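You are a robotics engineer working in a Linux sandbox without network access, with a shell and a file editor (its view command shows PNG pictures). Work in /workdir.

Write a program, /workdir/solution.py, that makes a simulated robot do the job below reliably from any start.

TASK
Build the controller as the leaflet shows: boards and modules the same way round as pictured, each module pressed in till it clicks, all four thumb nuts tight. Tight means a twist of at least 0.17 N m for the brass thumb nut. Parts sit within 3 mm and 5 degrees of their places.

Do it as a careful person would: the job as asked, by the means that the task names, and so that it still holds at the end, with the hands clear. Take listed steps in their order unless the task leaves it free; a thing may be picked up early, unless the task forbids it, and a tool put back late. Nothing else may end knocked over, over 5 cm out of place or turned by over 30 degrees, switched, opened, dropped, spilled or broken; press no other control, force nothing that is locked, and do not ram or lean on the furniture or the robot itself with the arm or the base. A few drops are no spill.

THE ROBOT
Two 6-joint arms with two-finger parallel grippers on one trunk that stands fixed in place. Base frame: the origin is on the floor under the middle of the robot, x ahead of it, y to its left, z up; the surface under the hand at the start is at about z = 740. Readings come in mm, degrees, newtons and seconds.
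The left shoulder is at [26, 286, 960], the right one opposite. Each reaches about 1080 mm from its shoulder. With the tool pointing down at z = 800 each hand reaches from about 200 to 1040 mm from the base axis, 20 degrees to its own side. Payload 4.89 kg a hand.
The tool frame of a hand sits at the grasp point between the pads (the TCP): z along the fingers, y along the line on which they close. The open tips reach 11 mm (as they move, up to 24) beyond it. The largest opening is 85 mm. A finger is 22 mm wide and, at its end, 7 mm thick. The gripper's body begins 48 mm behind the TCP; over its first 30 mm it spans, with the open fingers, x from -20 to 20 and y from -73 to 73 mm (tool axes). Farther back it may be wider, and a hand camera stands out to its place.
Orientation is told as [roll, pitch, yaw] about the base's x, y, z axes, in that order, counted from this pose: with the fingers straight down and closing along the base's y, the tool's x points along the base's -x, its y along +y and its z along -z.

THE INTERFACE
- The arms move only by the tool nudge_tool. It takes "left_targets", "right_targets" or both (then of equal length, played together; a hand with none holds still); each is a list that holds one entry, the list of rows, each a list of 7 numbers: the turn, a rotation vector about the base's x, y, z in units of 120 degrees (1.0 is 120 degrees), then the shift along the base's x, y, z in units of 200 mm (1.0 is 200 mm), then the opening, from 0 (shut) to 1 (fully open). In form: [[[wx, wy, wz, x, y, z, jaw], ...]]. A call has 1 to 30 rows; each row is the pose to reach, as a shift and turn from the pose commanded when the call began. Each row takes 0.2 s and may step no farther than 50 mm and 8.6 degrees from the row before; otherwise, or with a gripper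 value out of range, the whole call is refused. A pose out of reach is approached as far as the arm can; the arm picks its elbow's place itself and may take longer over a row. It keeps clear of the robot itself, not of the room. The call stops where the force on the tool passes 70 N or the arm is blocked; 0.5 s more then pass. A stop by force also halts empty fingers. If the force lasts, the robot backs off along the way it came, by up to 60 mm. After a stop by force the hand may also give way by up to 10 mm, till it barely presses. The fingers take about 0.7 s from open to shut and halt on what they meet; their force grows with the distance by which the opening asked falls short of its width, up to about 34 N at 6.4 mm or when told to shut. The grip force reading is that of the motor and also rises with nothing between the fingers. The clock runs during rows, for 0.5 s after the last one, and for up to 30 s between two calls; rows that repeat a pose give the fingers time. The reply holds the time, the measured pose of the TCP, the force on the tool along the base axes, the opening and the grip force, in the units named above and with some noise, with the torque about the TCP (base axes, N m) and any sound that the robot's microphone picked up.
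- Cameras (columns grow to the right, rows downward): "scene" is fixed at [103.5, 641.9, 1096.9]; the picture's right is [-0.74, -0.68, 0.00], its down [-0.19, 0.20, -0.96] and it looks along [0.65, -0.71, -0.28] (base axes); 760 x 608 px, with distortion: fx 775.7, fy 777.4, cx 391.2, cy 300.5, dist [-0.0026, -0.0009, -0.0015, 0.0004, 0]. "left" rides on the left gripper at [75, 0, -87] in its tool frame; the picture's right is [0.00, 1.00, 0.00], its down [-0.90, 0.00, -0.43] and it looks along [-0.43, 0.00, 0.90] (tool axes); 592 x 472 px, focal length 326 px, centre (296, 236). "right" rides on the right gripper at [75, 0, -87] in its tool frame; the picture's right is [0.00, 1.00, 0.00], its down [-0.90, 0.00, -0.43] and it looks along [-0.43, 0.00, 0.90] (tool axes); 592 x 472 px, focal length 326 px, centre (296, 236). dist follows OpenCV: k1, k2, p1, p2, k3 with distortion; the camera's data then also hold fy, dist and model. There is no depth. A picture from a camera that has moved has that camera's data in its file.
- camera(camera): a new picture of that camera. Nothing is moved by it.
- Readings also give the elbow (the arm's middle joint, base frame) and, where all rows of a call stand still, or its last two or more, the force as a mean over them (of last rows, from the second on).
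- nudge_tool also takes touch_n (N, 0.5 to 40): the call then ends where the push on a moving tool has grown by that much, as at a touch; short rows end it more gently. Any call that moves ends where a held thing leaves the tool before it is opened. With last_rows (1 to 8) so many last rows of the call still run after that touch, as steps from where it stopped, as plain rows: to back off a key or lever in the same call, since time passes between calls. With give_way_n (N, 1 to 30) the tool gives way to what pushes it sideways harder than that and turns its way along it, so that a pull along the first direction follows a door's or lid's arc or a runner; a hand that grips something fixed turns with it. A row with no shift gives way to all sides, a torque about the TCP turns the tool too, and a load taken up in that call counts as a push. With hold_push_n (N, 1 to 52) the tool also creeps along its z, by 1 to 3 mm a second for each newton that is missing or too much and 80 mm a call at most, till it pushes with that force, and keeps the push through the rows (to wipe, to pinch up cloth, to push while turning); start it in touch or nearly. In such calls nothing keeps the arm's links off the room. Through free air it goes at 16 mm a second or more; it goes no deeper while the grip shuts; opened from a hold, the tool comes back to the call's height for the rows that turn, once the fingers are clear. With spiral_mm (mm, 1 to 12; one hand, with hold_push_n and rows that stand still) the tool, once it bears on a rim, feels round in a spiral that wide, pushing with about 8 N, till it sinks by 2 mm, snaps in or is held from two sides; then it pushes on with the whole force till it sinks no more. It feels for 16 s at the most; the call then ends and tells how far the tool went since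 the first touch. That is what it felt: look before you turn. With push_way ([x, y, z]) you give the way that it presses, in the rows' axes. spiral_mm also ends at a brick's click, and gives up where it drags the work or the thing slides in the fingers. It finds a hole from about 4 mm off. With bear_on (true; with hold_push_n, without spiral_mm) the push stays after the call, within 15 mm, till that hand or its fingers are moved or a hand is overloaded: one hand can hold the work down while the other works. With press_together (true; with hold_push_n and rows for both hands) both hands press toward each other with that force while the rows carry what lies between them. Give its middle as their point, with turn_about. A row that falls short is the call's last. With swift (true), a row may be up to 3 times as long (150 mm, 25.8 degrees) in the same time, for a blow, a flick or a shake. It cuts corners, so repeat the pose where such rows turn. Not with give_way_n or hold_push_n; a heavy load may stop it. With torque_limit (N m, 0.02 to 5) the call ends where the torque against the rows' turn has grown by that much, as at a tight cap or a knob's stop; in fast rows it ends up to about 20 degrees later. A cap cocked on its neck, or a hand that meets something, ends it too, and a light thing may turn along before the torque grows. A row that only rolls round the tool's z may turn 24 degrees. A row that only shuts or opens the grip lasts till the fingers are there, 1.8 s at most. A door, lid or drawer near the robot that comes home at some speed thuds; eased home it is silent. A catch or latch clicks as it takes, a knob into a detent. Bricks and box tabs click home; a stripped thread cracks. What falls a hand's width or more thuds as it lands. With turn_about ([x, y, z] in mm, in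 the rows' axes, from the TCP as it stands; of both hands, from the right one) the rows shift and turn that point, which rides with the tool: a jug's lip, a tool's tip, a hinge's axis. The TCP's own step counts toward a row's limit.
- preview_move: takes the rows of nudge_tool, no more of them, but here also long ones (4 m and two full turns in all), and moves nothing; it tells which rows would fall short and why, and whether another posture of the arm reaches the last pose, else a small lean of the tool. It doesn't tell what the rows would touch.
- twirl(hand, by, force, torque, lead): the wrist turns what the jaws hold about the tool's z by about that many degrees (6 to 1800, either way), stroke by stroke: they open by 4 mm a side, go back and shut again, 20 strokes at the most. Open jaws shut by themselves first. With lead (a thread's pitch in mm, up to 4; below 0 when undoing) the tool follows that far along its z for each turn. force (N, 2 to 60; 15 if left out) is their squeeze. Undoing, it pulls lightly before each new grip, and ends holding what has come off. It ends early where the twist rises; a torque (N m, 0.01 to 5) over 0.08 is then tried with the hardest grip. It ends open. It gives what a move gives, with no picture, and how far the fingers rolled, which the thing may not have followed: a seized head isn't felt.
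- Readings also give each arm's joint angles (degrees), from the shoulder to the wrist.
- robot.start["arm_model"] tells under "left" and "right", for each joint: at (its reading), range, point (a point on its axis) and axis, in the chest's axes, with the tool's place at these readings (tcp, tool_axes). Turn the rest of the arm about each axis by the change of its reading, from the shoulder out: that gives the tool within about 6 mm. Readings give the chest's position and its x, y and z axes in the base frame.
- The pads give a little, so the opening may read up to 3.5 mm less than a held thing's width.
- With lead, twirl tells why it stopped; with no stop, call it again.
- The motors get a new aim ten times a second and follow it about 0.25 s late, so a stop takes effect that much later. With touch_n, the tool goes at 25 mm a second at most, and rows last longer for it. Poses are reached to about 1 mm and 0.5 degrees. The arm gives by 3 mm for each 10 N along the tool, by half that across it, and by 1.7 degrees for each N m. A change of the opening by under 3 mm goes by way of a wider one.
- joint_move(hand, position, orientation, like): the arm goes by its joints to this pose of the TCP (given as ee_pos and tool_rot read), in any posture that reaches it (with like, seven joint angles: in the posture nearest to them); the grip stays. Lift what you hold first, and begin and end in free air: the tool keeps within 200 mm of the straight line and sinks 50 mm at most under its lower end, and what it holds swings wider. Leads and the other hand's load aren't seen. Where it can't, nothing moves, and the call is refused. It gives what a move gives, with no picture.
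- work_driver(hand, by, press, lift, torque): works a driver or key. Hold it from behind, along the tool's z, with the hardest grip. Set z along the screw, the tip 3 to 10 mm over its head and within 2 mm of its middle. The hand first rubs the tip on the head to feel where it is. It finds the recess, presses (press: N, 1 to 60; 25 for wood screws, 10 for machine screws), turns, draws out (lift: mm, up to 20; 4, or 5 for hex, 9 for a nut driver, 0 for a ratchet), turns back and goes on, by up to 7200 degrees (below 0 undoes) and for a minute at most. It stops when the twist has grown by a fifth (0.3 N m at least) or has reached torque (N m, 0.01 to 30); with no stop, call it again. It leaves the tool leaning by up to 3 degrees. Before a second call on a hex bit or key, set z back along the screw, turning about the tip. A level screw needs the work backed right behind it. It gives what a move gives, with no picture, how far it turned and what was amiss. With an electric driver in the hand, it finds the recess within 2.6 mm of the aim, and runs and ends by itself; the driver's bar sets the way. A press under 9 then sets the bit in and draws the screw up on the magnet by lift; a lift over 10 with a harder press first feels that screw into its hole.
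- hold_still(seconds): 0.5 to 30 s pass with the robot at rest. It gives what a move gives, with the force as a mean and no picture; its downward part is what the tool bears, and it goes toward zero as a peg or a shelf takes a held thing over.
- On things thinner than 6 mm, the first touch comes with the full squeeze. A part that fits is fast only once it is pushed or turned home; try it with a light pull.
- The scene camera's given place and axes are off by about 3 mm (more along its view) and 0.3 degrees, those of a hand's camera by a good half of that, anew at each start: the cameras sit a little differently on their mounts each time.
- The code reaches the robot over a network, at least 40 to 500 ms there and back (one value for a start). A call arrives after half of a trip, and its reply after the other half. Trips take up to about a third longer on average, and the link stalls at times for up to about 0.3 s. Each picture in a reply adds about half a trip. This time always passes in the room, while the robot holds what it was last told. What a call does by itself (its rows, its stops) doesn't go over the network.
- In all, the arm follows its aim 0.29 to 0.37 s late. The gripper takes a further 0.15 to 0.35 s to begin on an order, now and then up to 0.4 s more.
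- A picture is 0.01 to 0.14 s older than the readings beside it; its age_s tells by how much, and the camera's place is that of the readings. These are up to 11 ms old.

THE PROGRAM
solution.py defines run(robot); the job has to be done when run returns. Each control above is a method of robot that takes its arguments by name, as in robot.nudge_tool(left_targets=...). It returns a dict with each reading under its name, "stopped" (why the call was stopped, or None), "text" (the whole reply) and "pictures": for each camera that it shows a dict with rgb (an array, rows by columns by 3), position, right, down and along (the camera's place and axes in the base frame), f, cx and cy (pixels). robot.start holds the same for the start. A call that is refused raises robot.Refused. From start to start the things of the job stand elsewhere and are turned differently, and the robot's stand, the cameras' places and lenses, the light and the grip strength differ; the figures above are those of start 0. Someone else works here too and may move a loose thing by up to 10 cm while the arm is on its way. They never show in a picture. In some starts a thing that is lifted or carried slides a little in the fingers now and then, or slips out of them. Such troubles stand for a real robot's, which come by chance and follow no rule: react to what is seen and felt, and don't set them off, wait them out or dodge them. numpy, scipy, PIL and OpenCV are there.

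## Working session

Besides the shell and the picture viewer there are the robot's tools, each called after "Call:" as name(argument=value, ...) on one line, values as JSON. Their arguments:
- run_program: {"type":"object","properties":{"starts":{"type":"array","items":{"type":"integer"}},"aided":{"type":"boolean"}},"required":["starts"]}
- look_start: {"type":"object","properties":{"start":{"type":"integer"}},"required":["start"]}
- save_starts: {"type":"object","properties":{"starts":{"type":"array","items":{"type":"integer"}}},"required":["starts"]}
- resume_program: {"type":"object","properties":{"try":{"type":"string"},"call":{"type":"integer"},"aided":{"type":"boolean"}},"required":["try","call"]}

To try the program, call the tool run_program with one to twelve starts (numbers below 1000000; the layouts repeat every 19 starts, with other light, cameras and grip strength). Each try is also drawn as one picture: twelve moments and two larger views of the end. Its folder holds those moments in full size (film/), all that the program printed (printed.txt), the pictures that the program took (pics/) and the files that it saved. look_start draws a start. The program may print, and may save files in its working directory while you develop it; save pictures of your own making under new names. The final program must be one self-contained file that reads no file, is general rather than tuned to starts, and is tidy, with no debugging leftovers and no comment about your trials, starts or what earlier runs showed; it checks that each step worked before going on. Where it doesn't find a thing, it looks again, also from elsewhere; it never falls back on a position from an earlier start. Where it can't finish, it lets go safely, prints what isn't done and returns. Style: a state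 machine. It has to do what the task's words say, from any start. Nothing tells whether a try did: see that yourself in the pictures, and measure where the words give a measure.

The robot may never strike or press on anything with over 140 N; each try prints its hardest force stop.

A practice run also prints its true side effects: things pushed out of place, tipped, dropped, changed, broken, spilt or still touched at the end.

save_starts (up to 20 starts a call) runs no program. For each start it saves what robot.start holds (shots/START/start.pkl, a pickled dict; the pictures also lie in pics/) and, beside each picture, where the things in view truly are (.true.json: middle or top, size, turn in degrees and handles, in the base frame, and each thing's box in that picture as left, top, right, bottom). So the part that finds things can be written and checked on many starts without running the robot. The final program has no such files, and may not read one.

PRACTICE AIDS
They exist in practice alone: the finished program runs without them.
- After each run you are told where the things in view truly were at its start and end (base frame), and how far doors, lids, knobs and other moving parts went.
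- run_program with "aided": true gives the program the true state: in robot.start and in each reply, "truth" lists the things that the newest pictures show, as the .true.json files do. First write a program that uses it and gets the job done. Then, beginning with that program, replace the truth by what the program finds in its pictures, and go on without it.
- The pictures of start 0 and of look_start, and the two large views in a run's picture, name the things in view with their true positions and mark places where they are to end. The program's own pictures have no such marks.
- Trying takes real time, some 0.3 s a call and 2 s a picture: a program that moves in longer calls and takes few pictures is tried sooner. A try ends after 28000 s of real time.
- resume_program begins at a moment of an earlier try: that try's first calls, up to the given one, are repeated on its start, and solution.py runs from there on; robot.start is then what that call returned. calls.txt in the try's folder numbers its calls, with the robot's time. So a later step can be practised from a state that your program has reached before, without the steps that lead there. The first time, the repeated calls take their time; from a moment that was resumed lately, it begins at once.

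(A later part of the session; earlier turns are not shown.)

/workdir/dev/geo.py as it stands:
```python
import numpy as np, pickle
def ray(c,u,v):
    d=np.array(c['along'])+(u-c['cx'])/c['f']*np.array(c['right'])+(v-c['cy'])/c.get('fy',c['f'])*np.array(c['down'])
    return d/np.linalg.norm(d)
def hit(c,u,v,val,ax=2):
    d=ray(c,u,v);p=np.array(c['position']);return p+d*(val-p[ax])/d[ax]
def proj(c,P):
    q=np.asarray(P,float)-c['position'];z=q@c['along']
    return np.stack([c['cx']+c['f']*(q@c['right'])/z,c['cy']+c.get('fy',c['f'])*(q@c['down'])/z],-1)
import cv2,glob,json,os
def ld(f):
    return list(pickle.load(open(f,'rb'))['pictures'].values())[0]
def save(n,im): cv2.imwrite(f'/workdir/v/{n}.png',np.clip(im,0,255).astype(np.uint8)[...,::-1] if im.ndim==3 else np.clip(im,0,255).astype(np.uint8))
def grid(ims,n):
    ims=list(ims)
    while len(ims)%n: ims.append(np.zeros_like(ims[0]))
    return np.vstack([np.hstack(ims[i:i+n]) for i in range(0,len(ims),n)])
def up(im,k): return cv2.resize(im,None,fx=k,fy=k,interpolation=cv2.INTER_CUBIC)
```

View /workdir/v/l0.png

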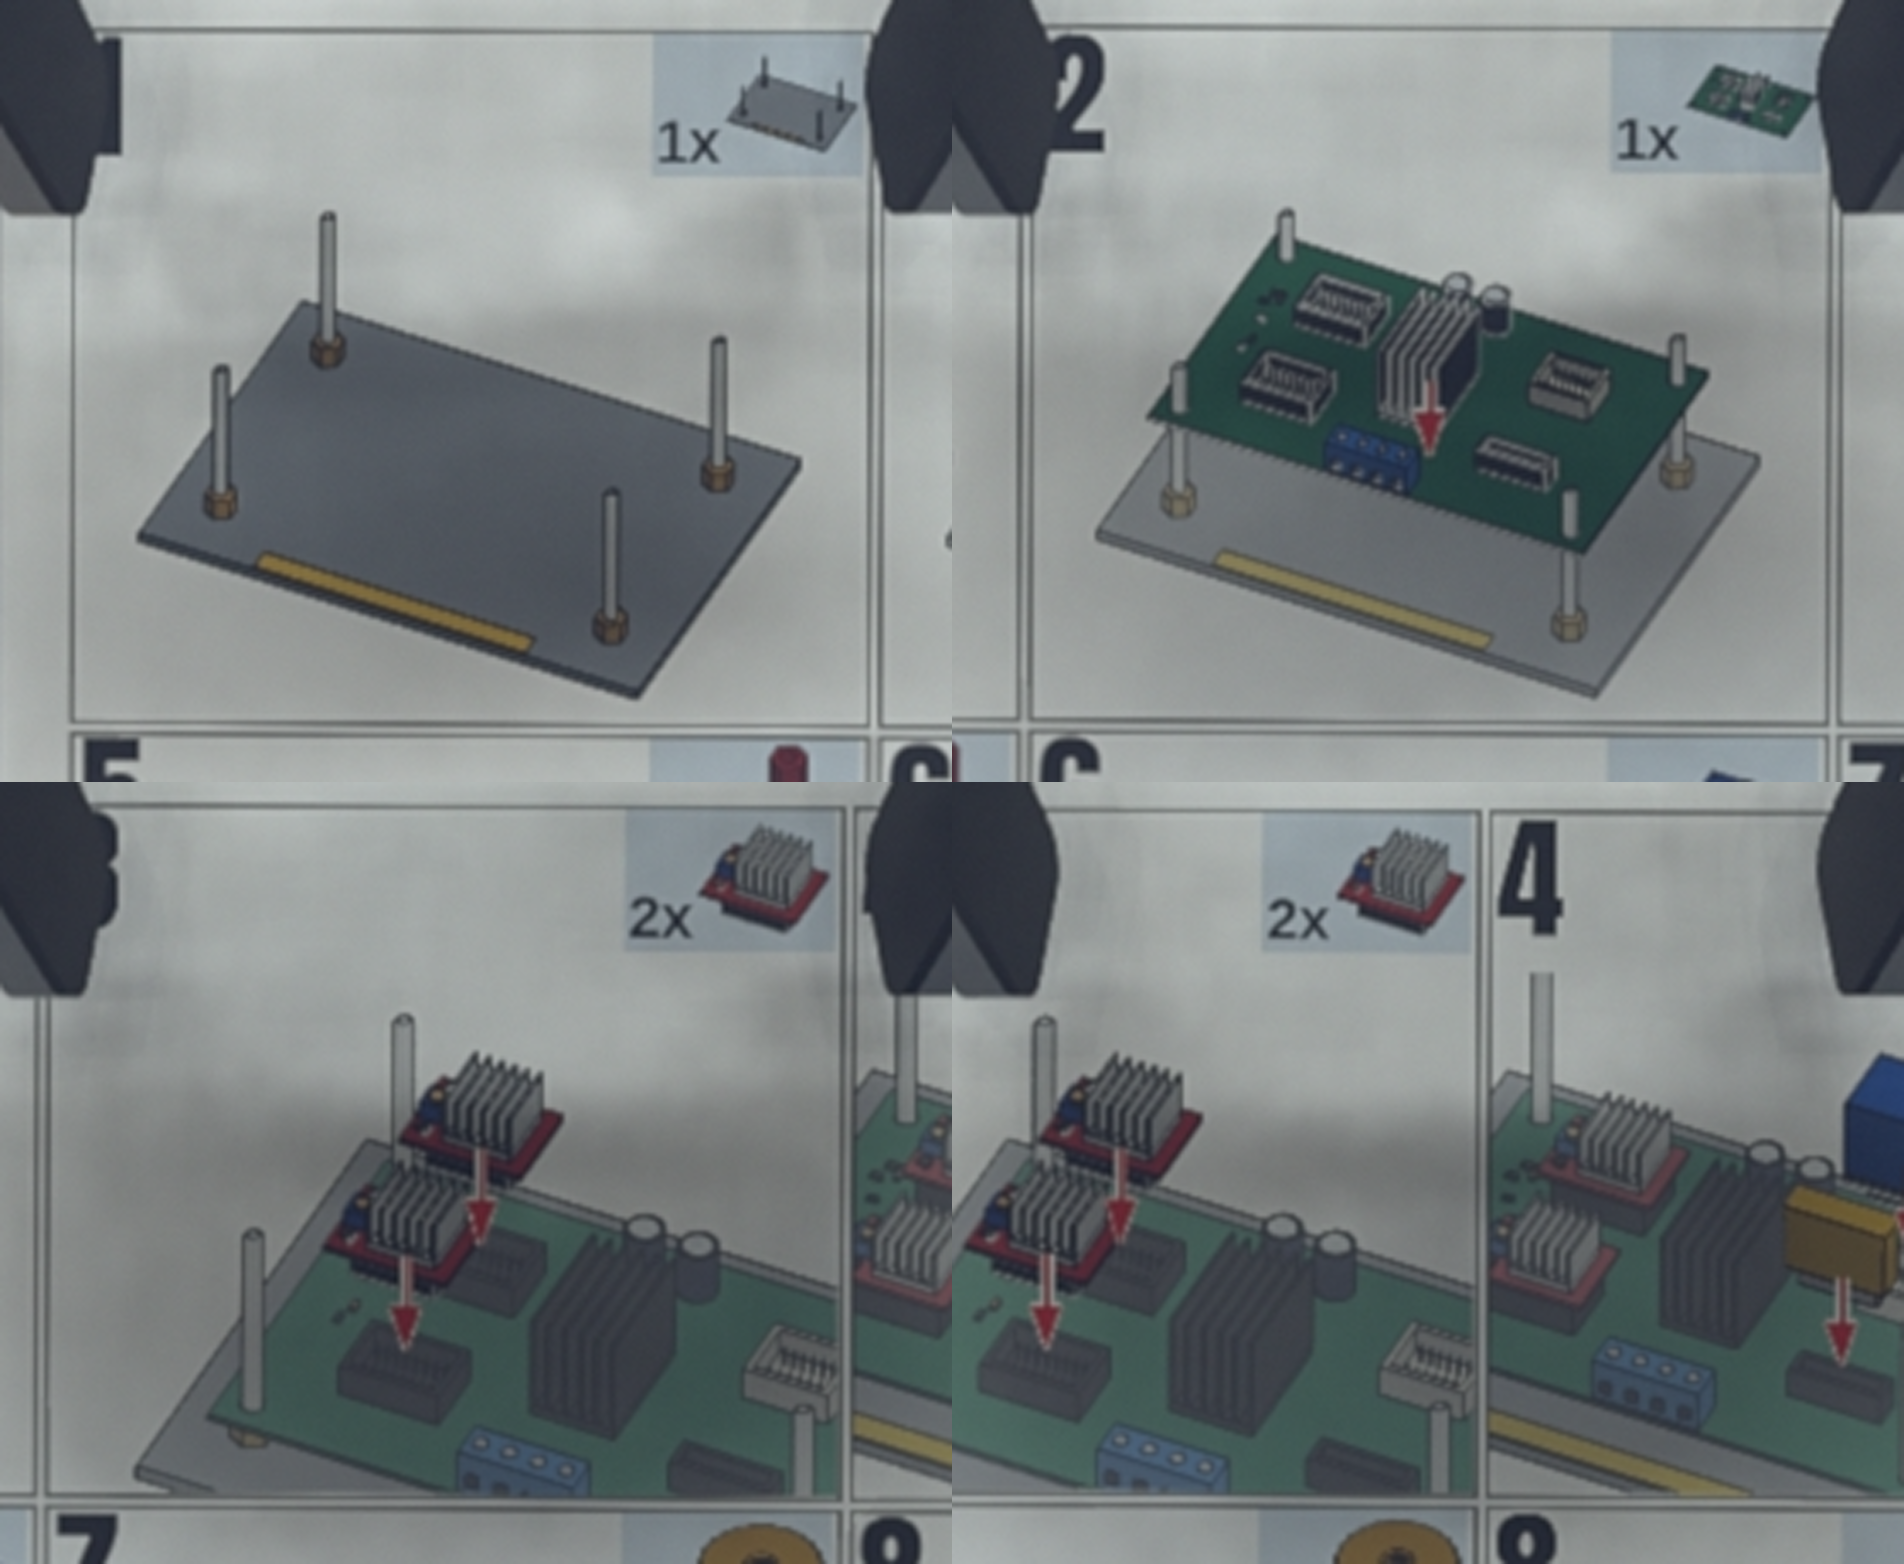

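View /workdir/v/l1.png

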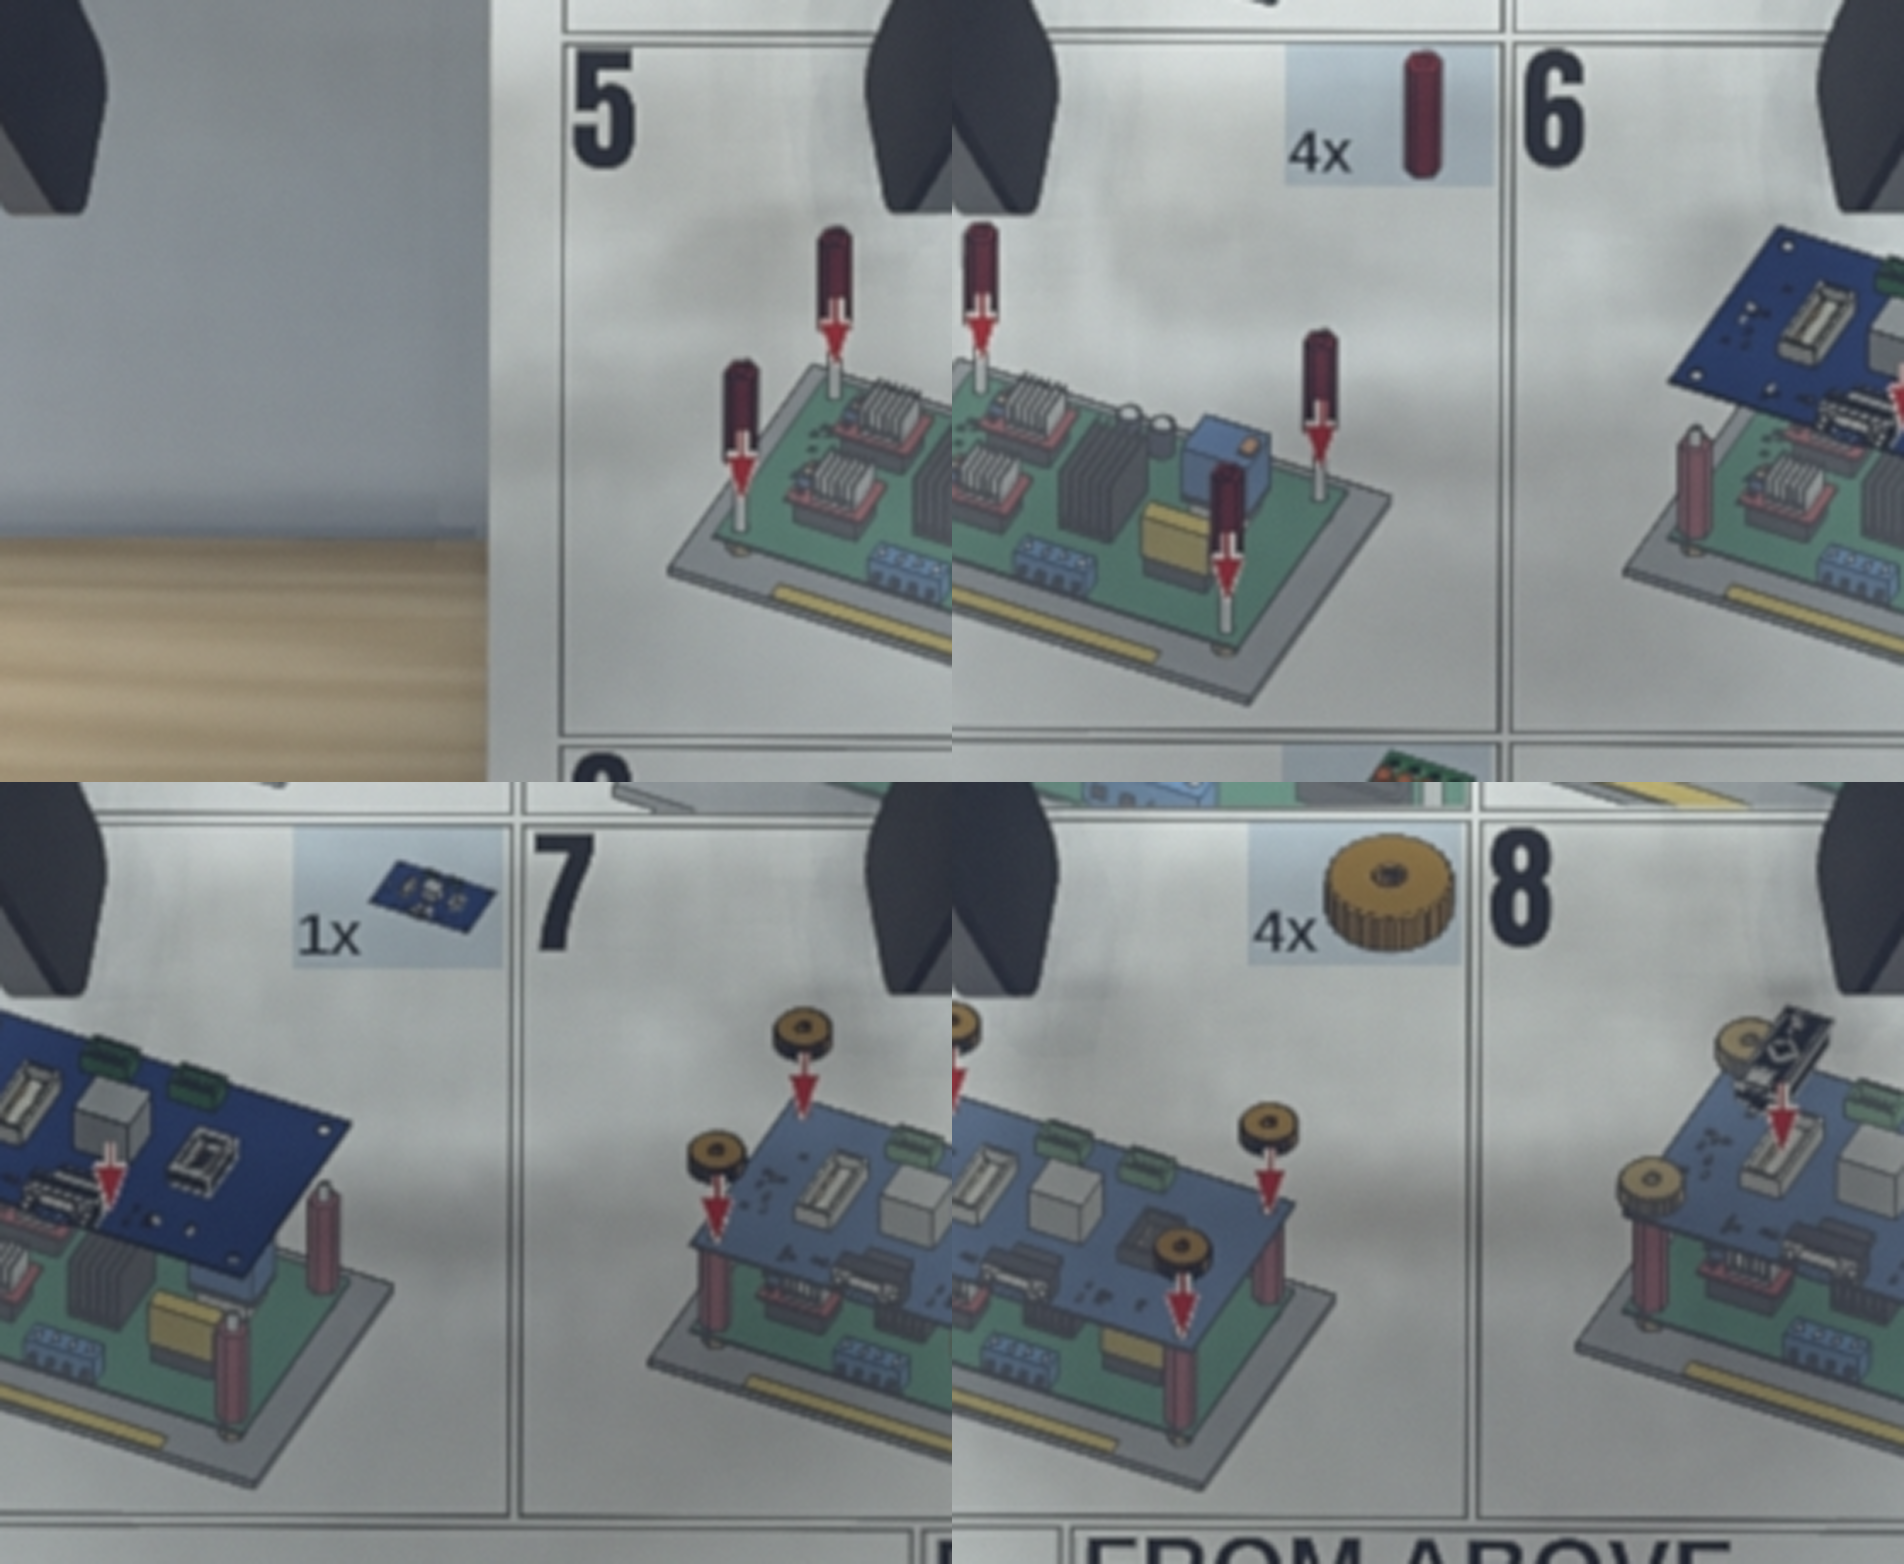

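View /workdir/v/l2.png

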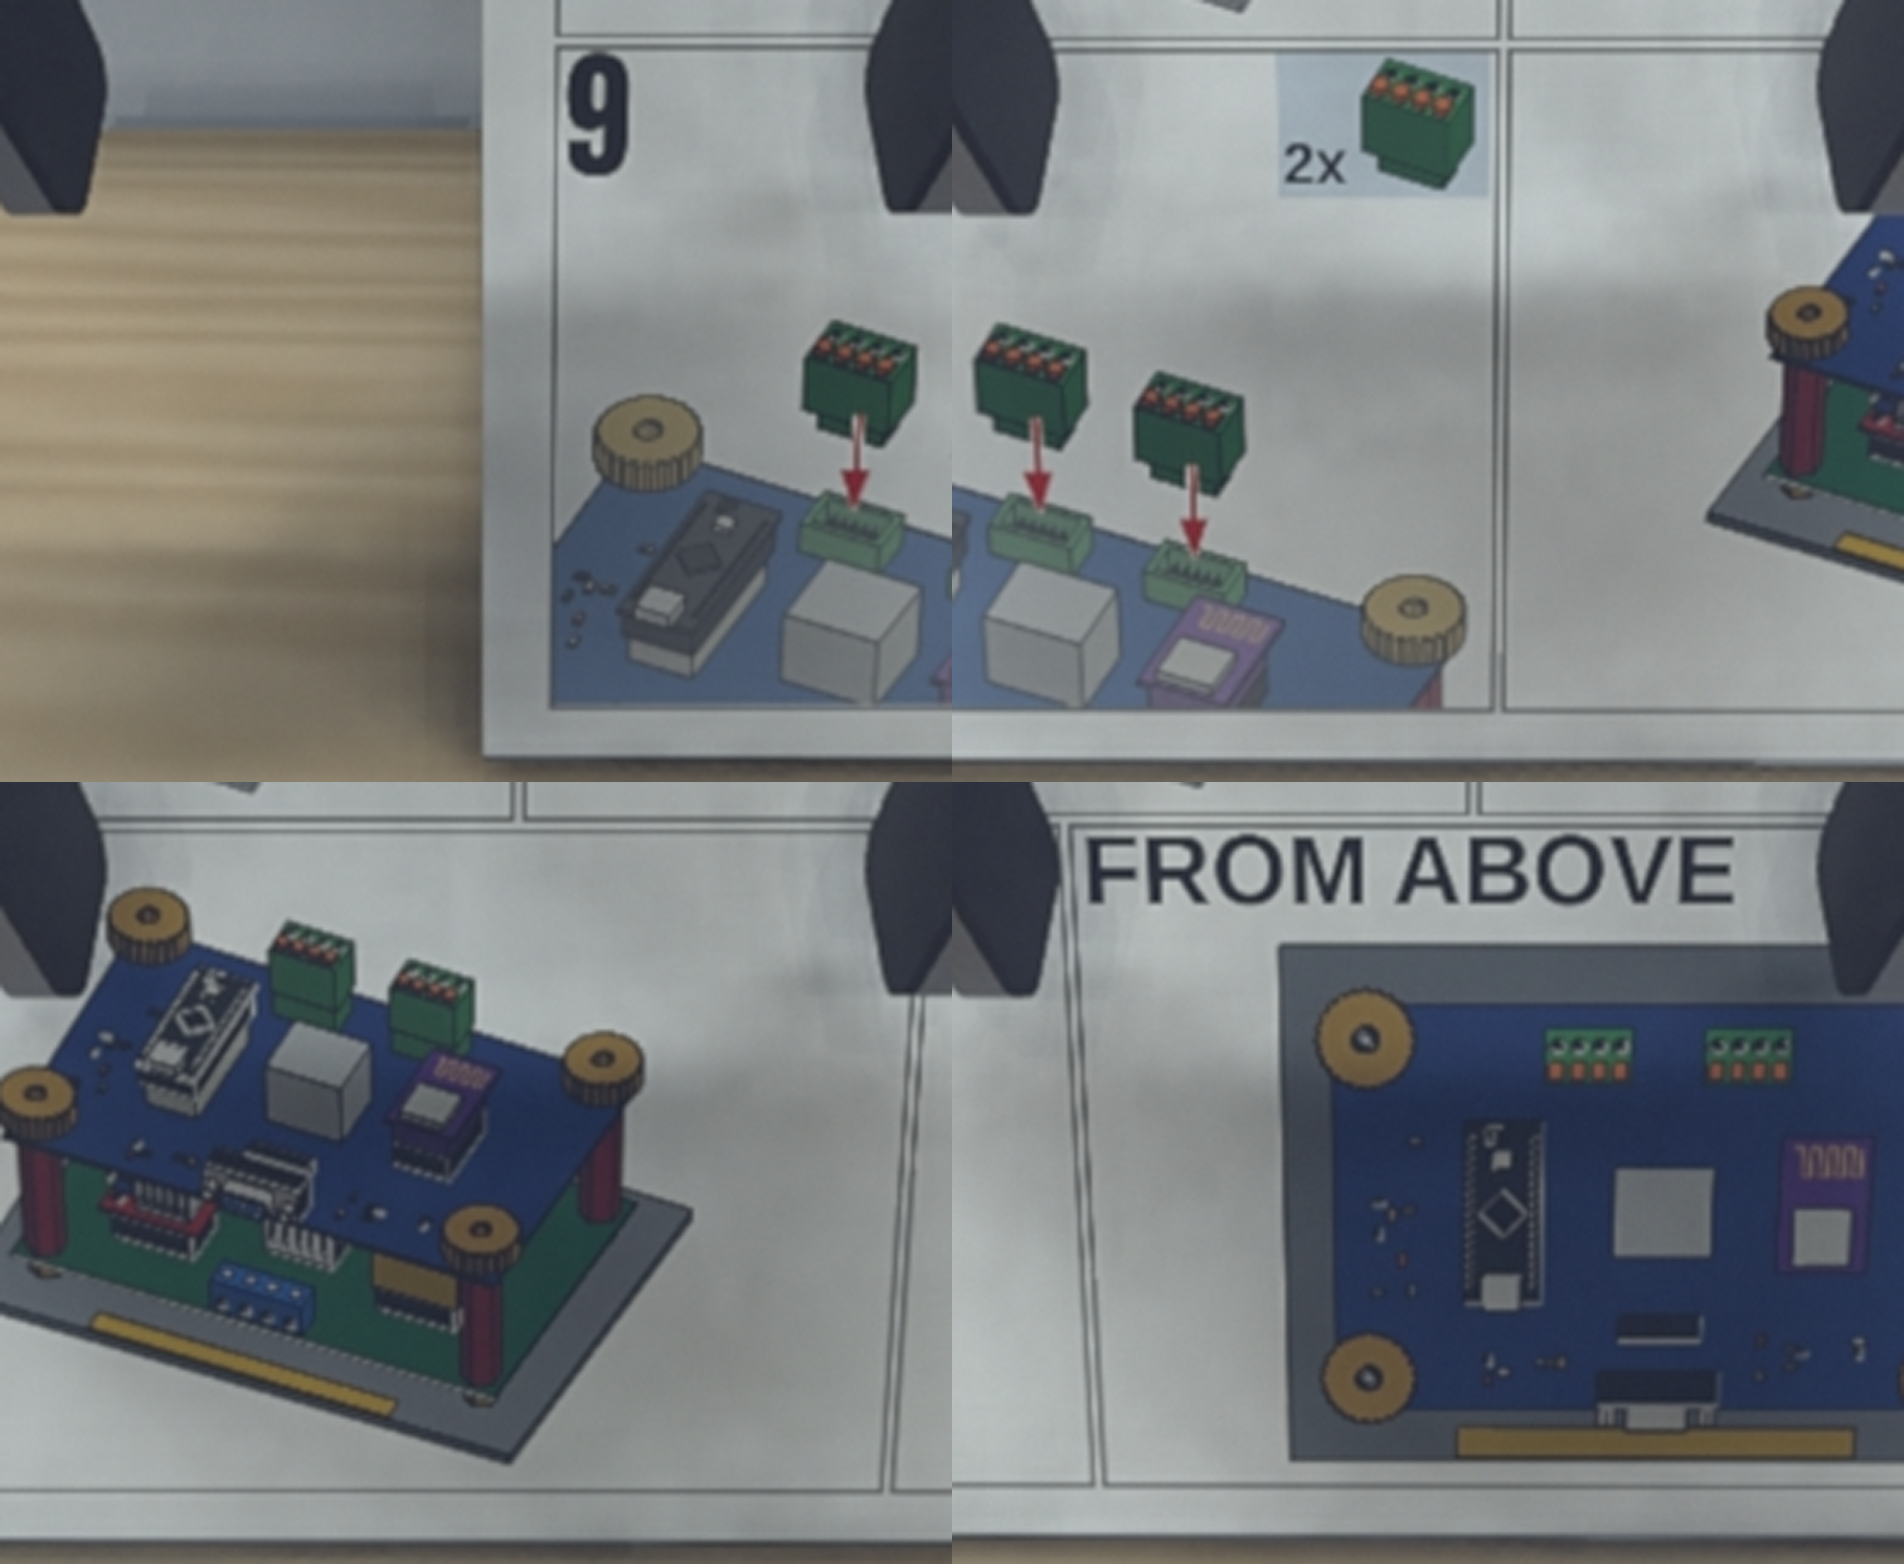

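```bash
cd /workdir; cat >> dev/geo.py <<'E'
def ortho(c,ctr,yaw,z,w,h,ppm):
    a=np.radians(yaw);xs=(np.arange(int(w*ppm))-w*ppm/2)/ppm;ys=-(np.arange(int(h*ppm))-h*ppm/2)/ppm
    X,Y=np.meshgrid(xs,ys)
    P=np.stack([ctr[0]+X*np.cos(a)-Y*np.sin(a),ctr[1]+X*np.sin(a)+Y*np.cos(a),z+0*X],-1)
    uv=proj(c,P).astype(np.float32)
    return cv2.remap(c['rgb'],uv[...,0]-.5,uv[...,1]-.5,cv2.INTER_CUBIC)
def crop(c,P,r,k):
    u,v=proj(c,P);return up(cv2.getRectSubPix(c['rgb'],(2*r,2*r),(float(round(u))+.5,float(round(v))+.5)),k)
E
python -c "
from dev.geo import *
T=pickle.load(open('runs/003_start0/p0_0.pkl','rb'))['truth']
T=json.load(open('shots/0/pics/000_scene.true.json'))['things']
for n,ks in (('a',(3,7,9,10)),('b',(11,12,14,15))):
  ims=[]
  for k in ks:
    for y in (-80,0,80,'top'):
        f=f'runs/003_start0/p{k}_{y}.pkl'
        ims.append(crop(ld(f),T[k]['centre'],60,3.5) if os.path.exists(f) else ims[-1]*0)
  save(n,grid(ims,4))
save('c',grid([ld(f'runs/003_start0/p{k}_{y}.pkl')['rgb'] for k in range(3) for y in (0,90,'top')],3))
"
```

```text
(no output)
```

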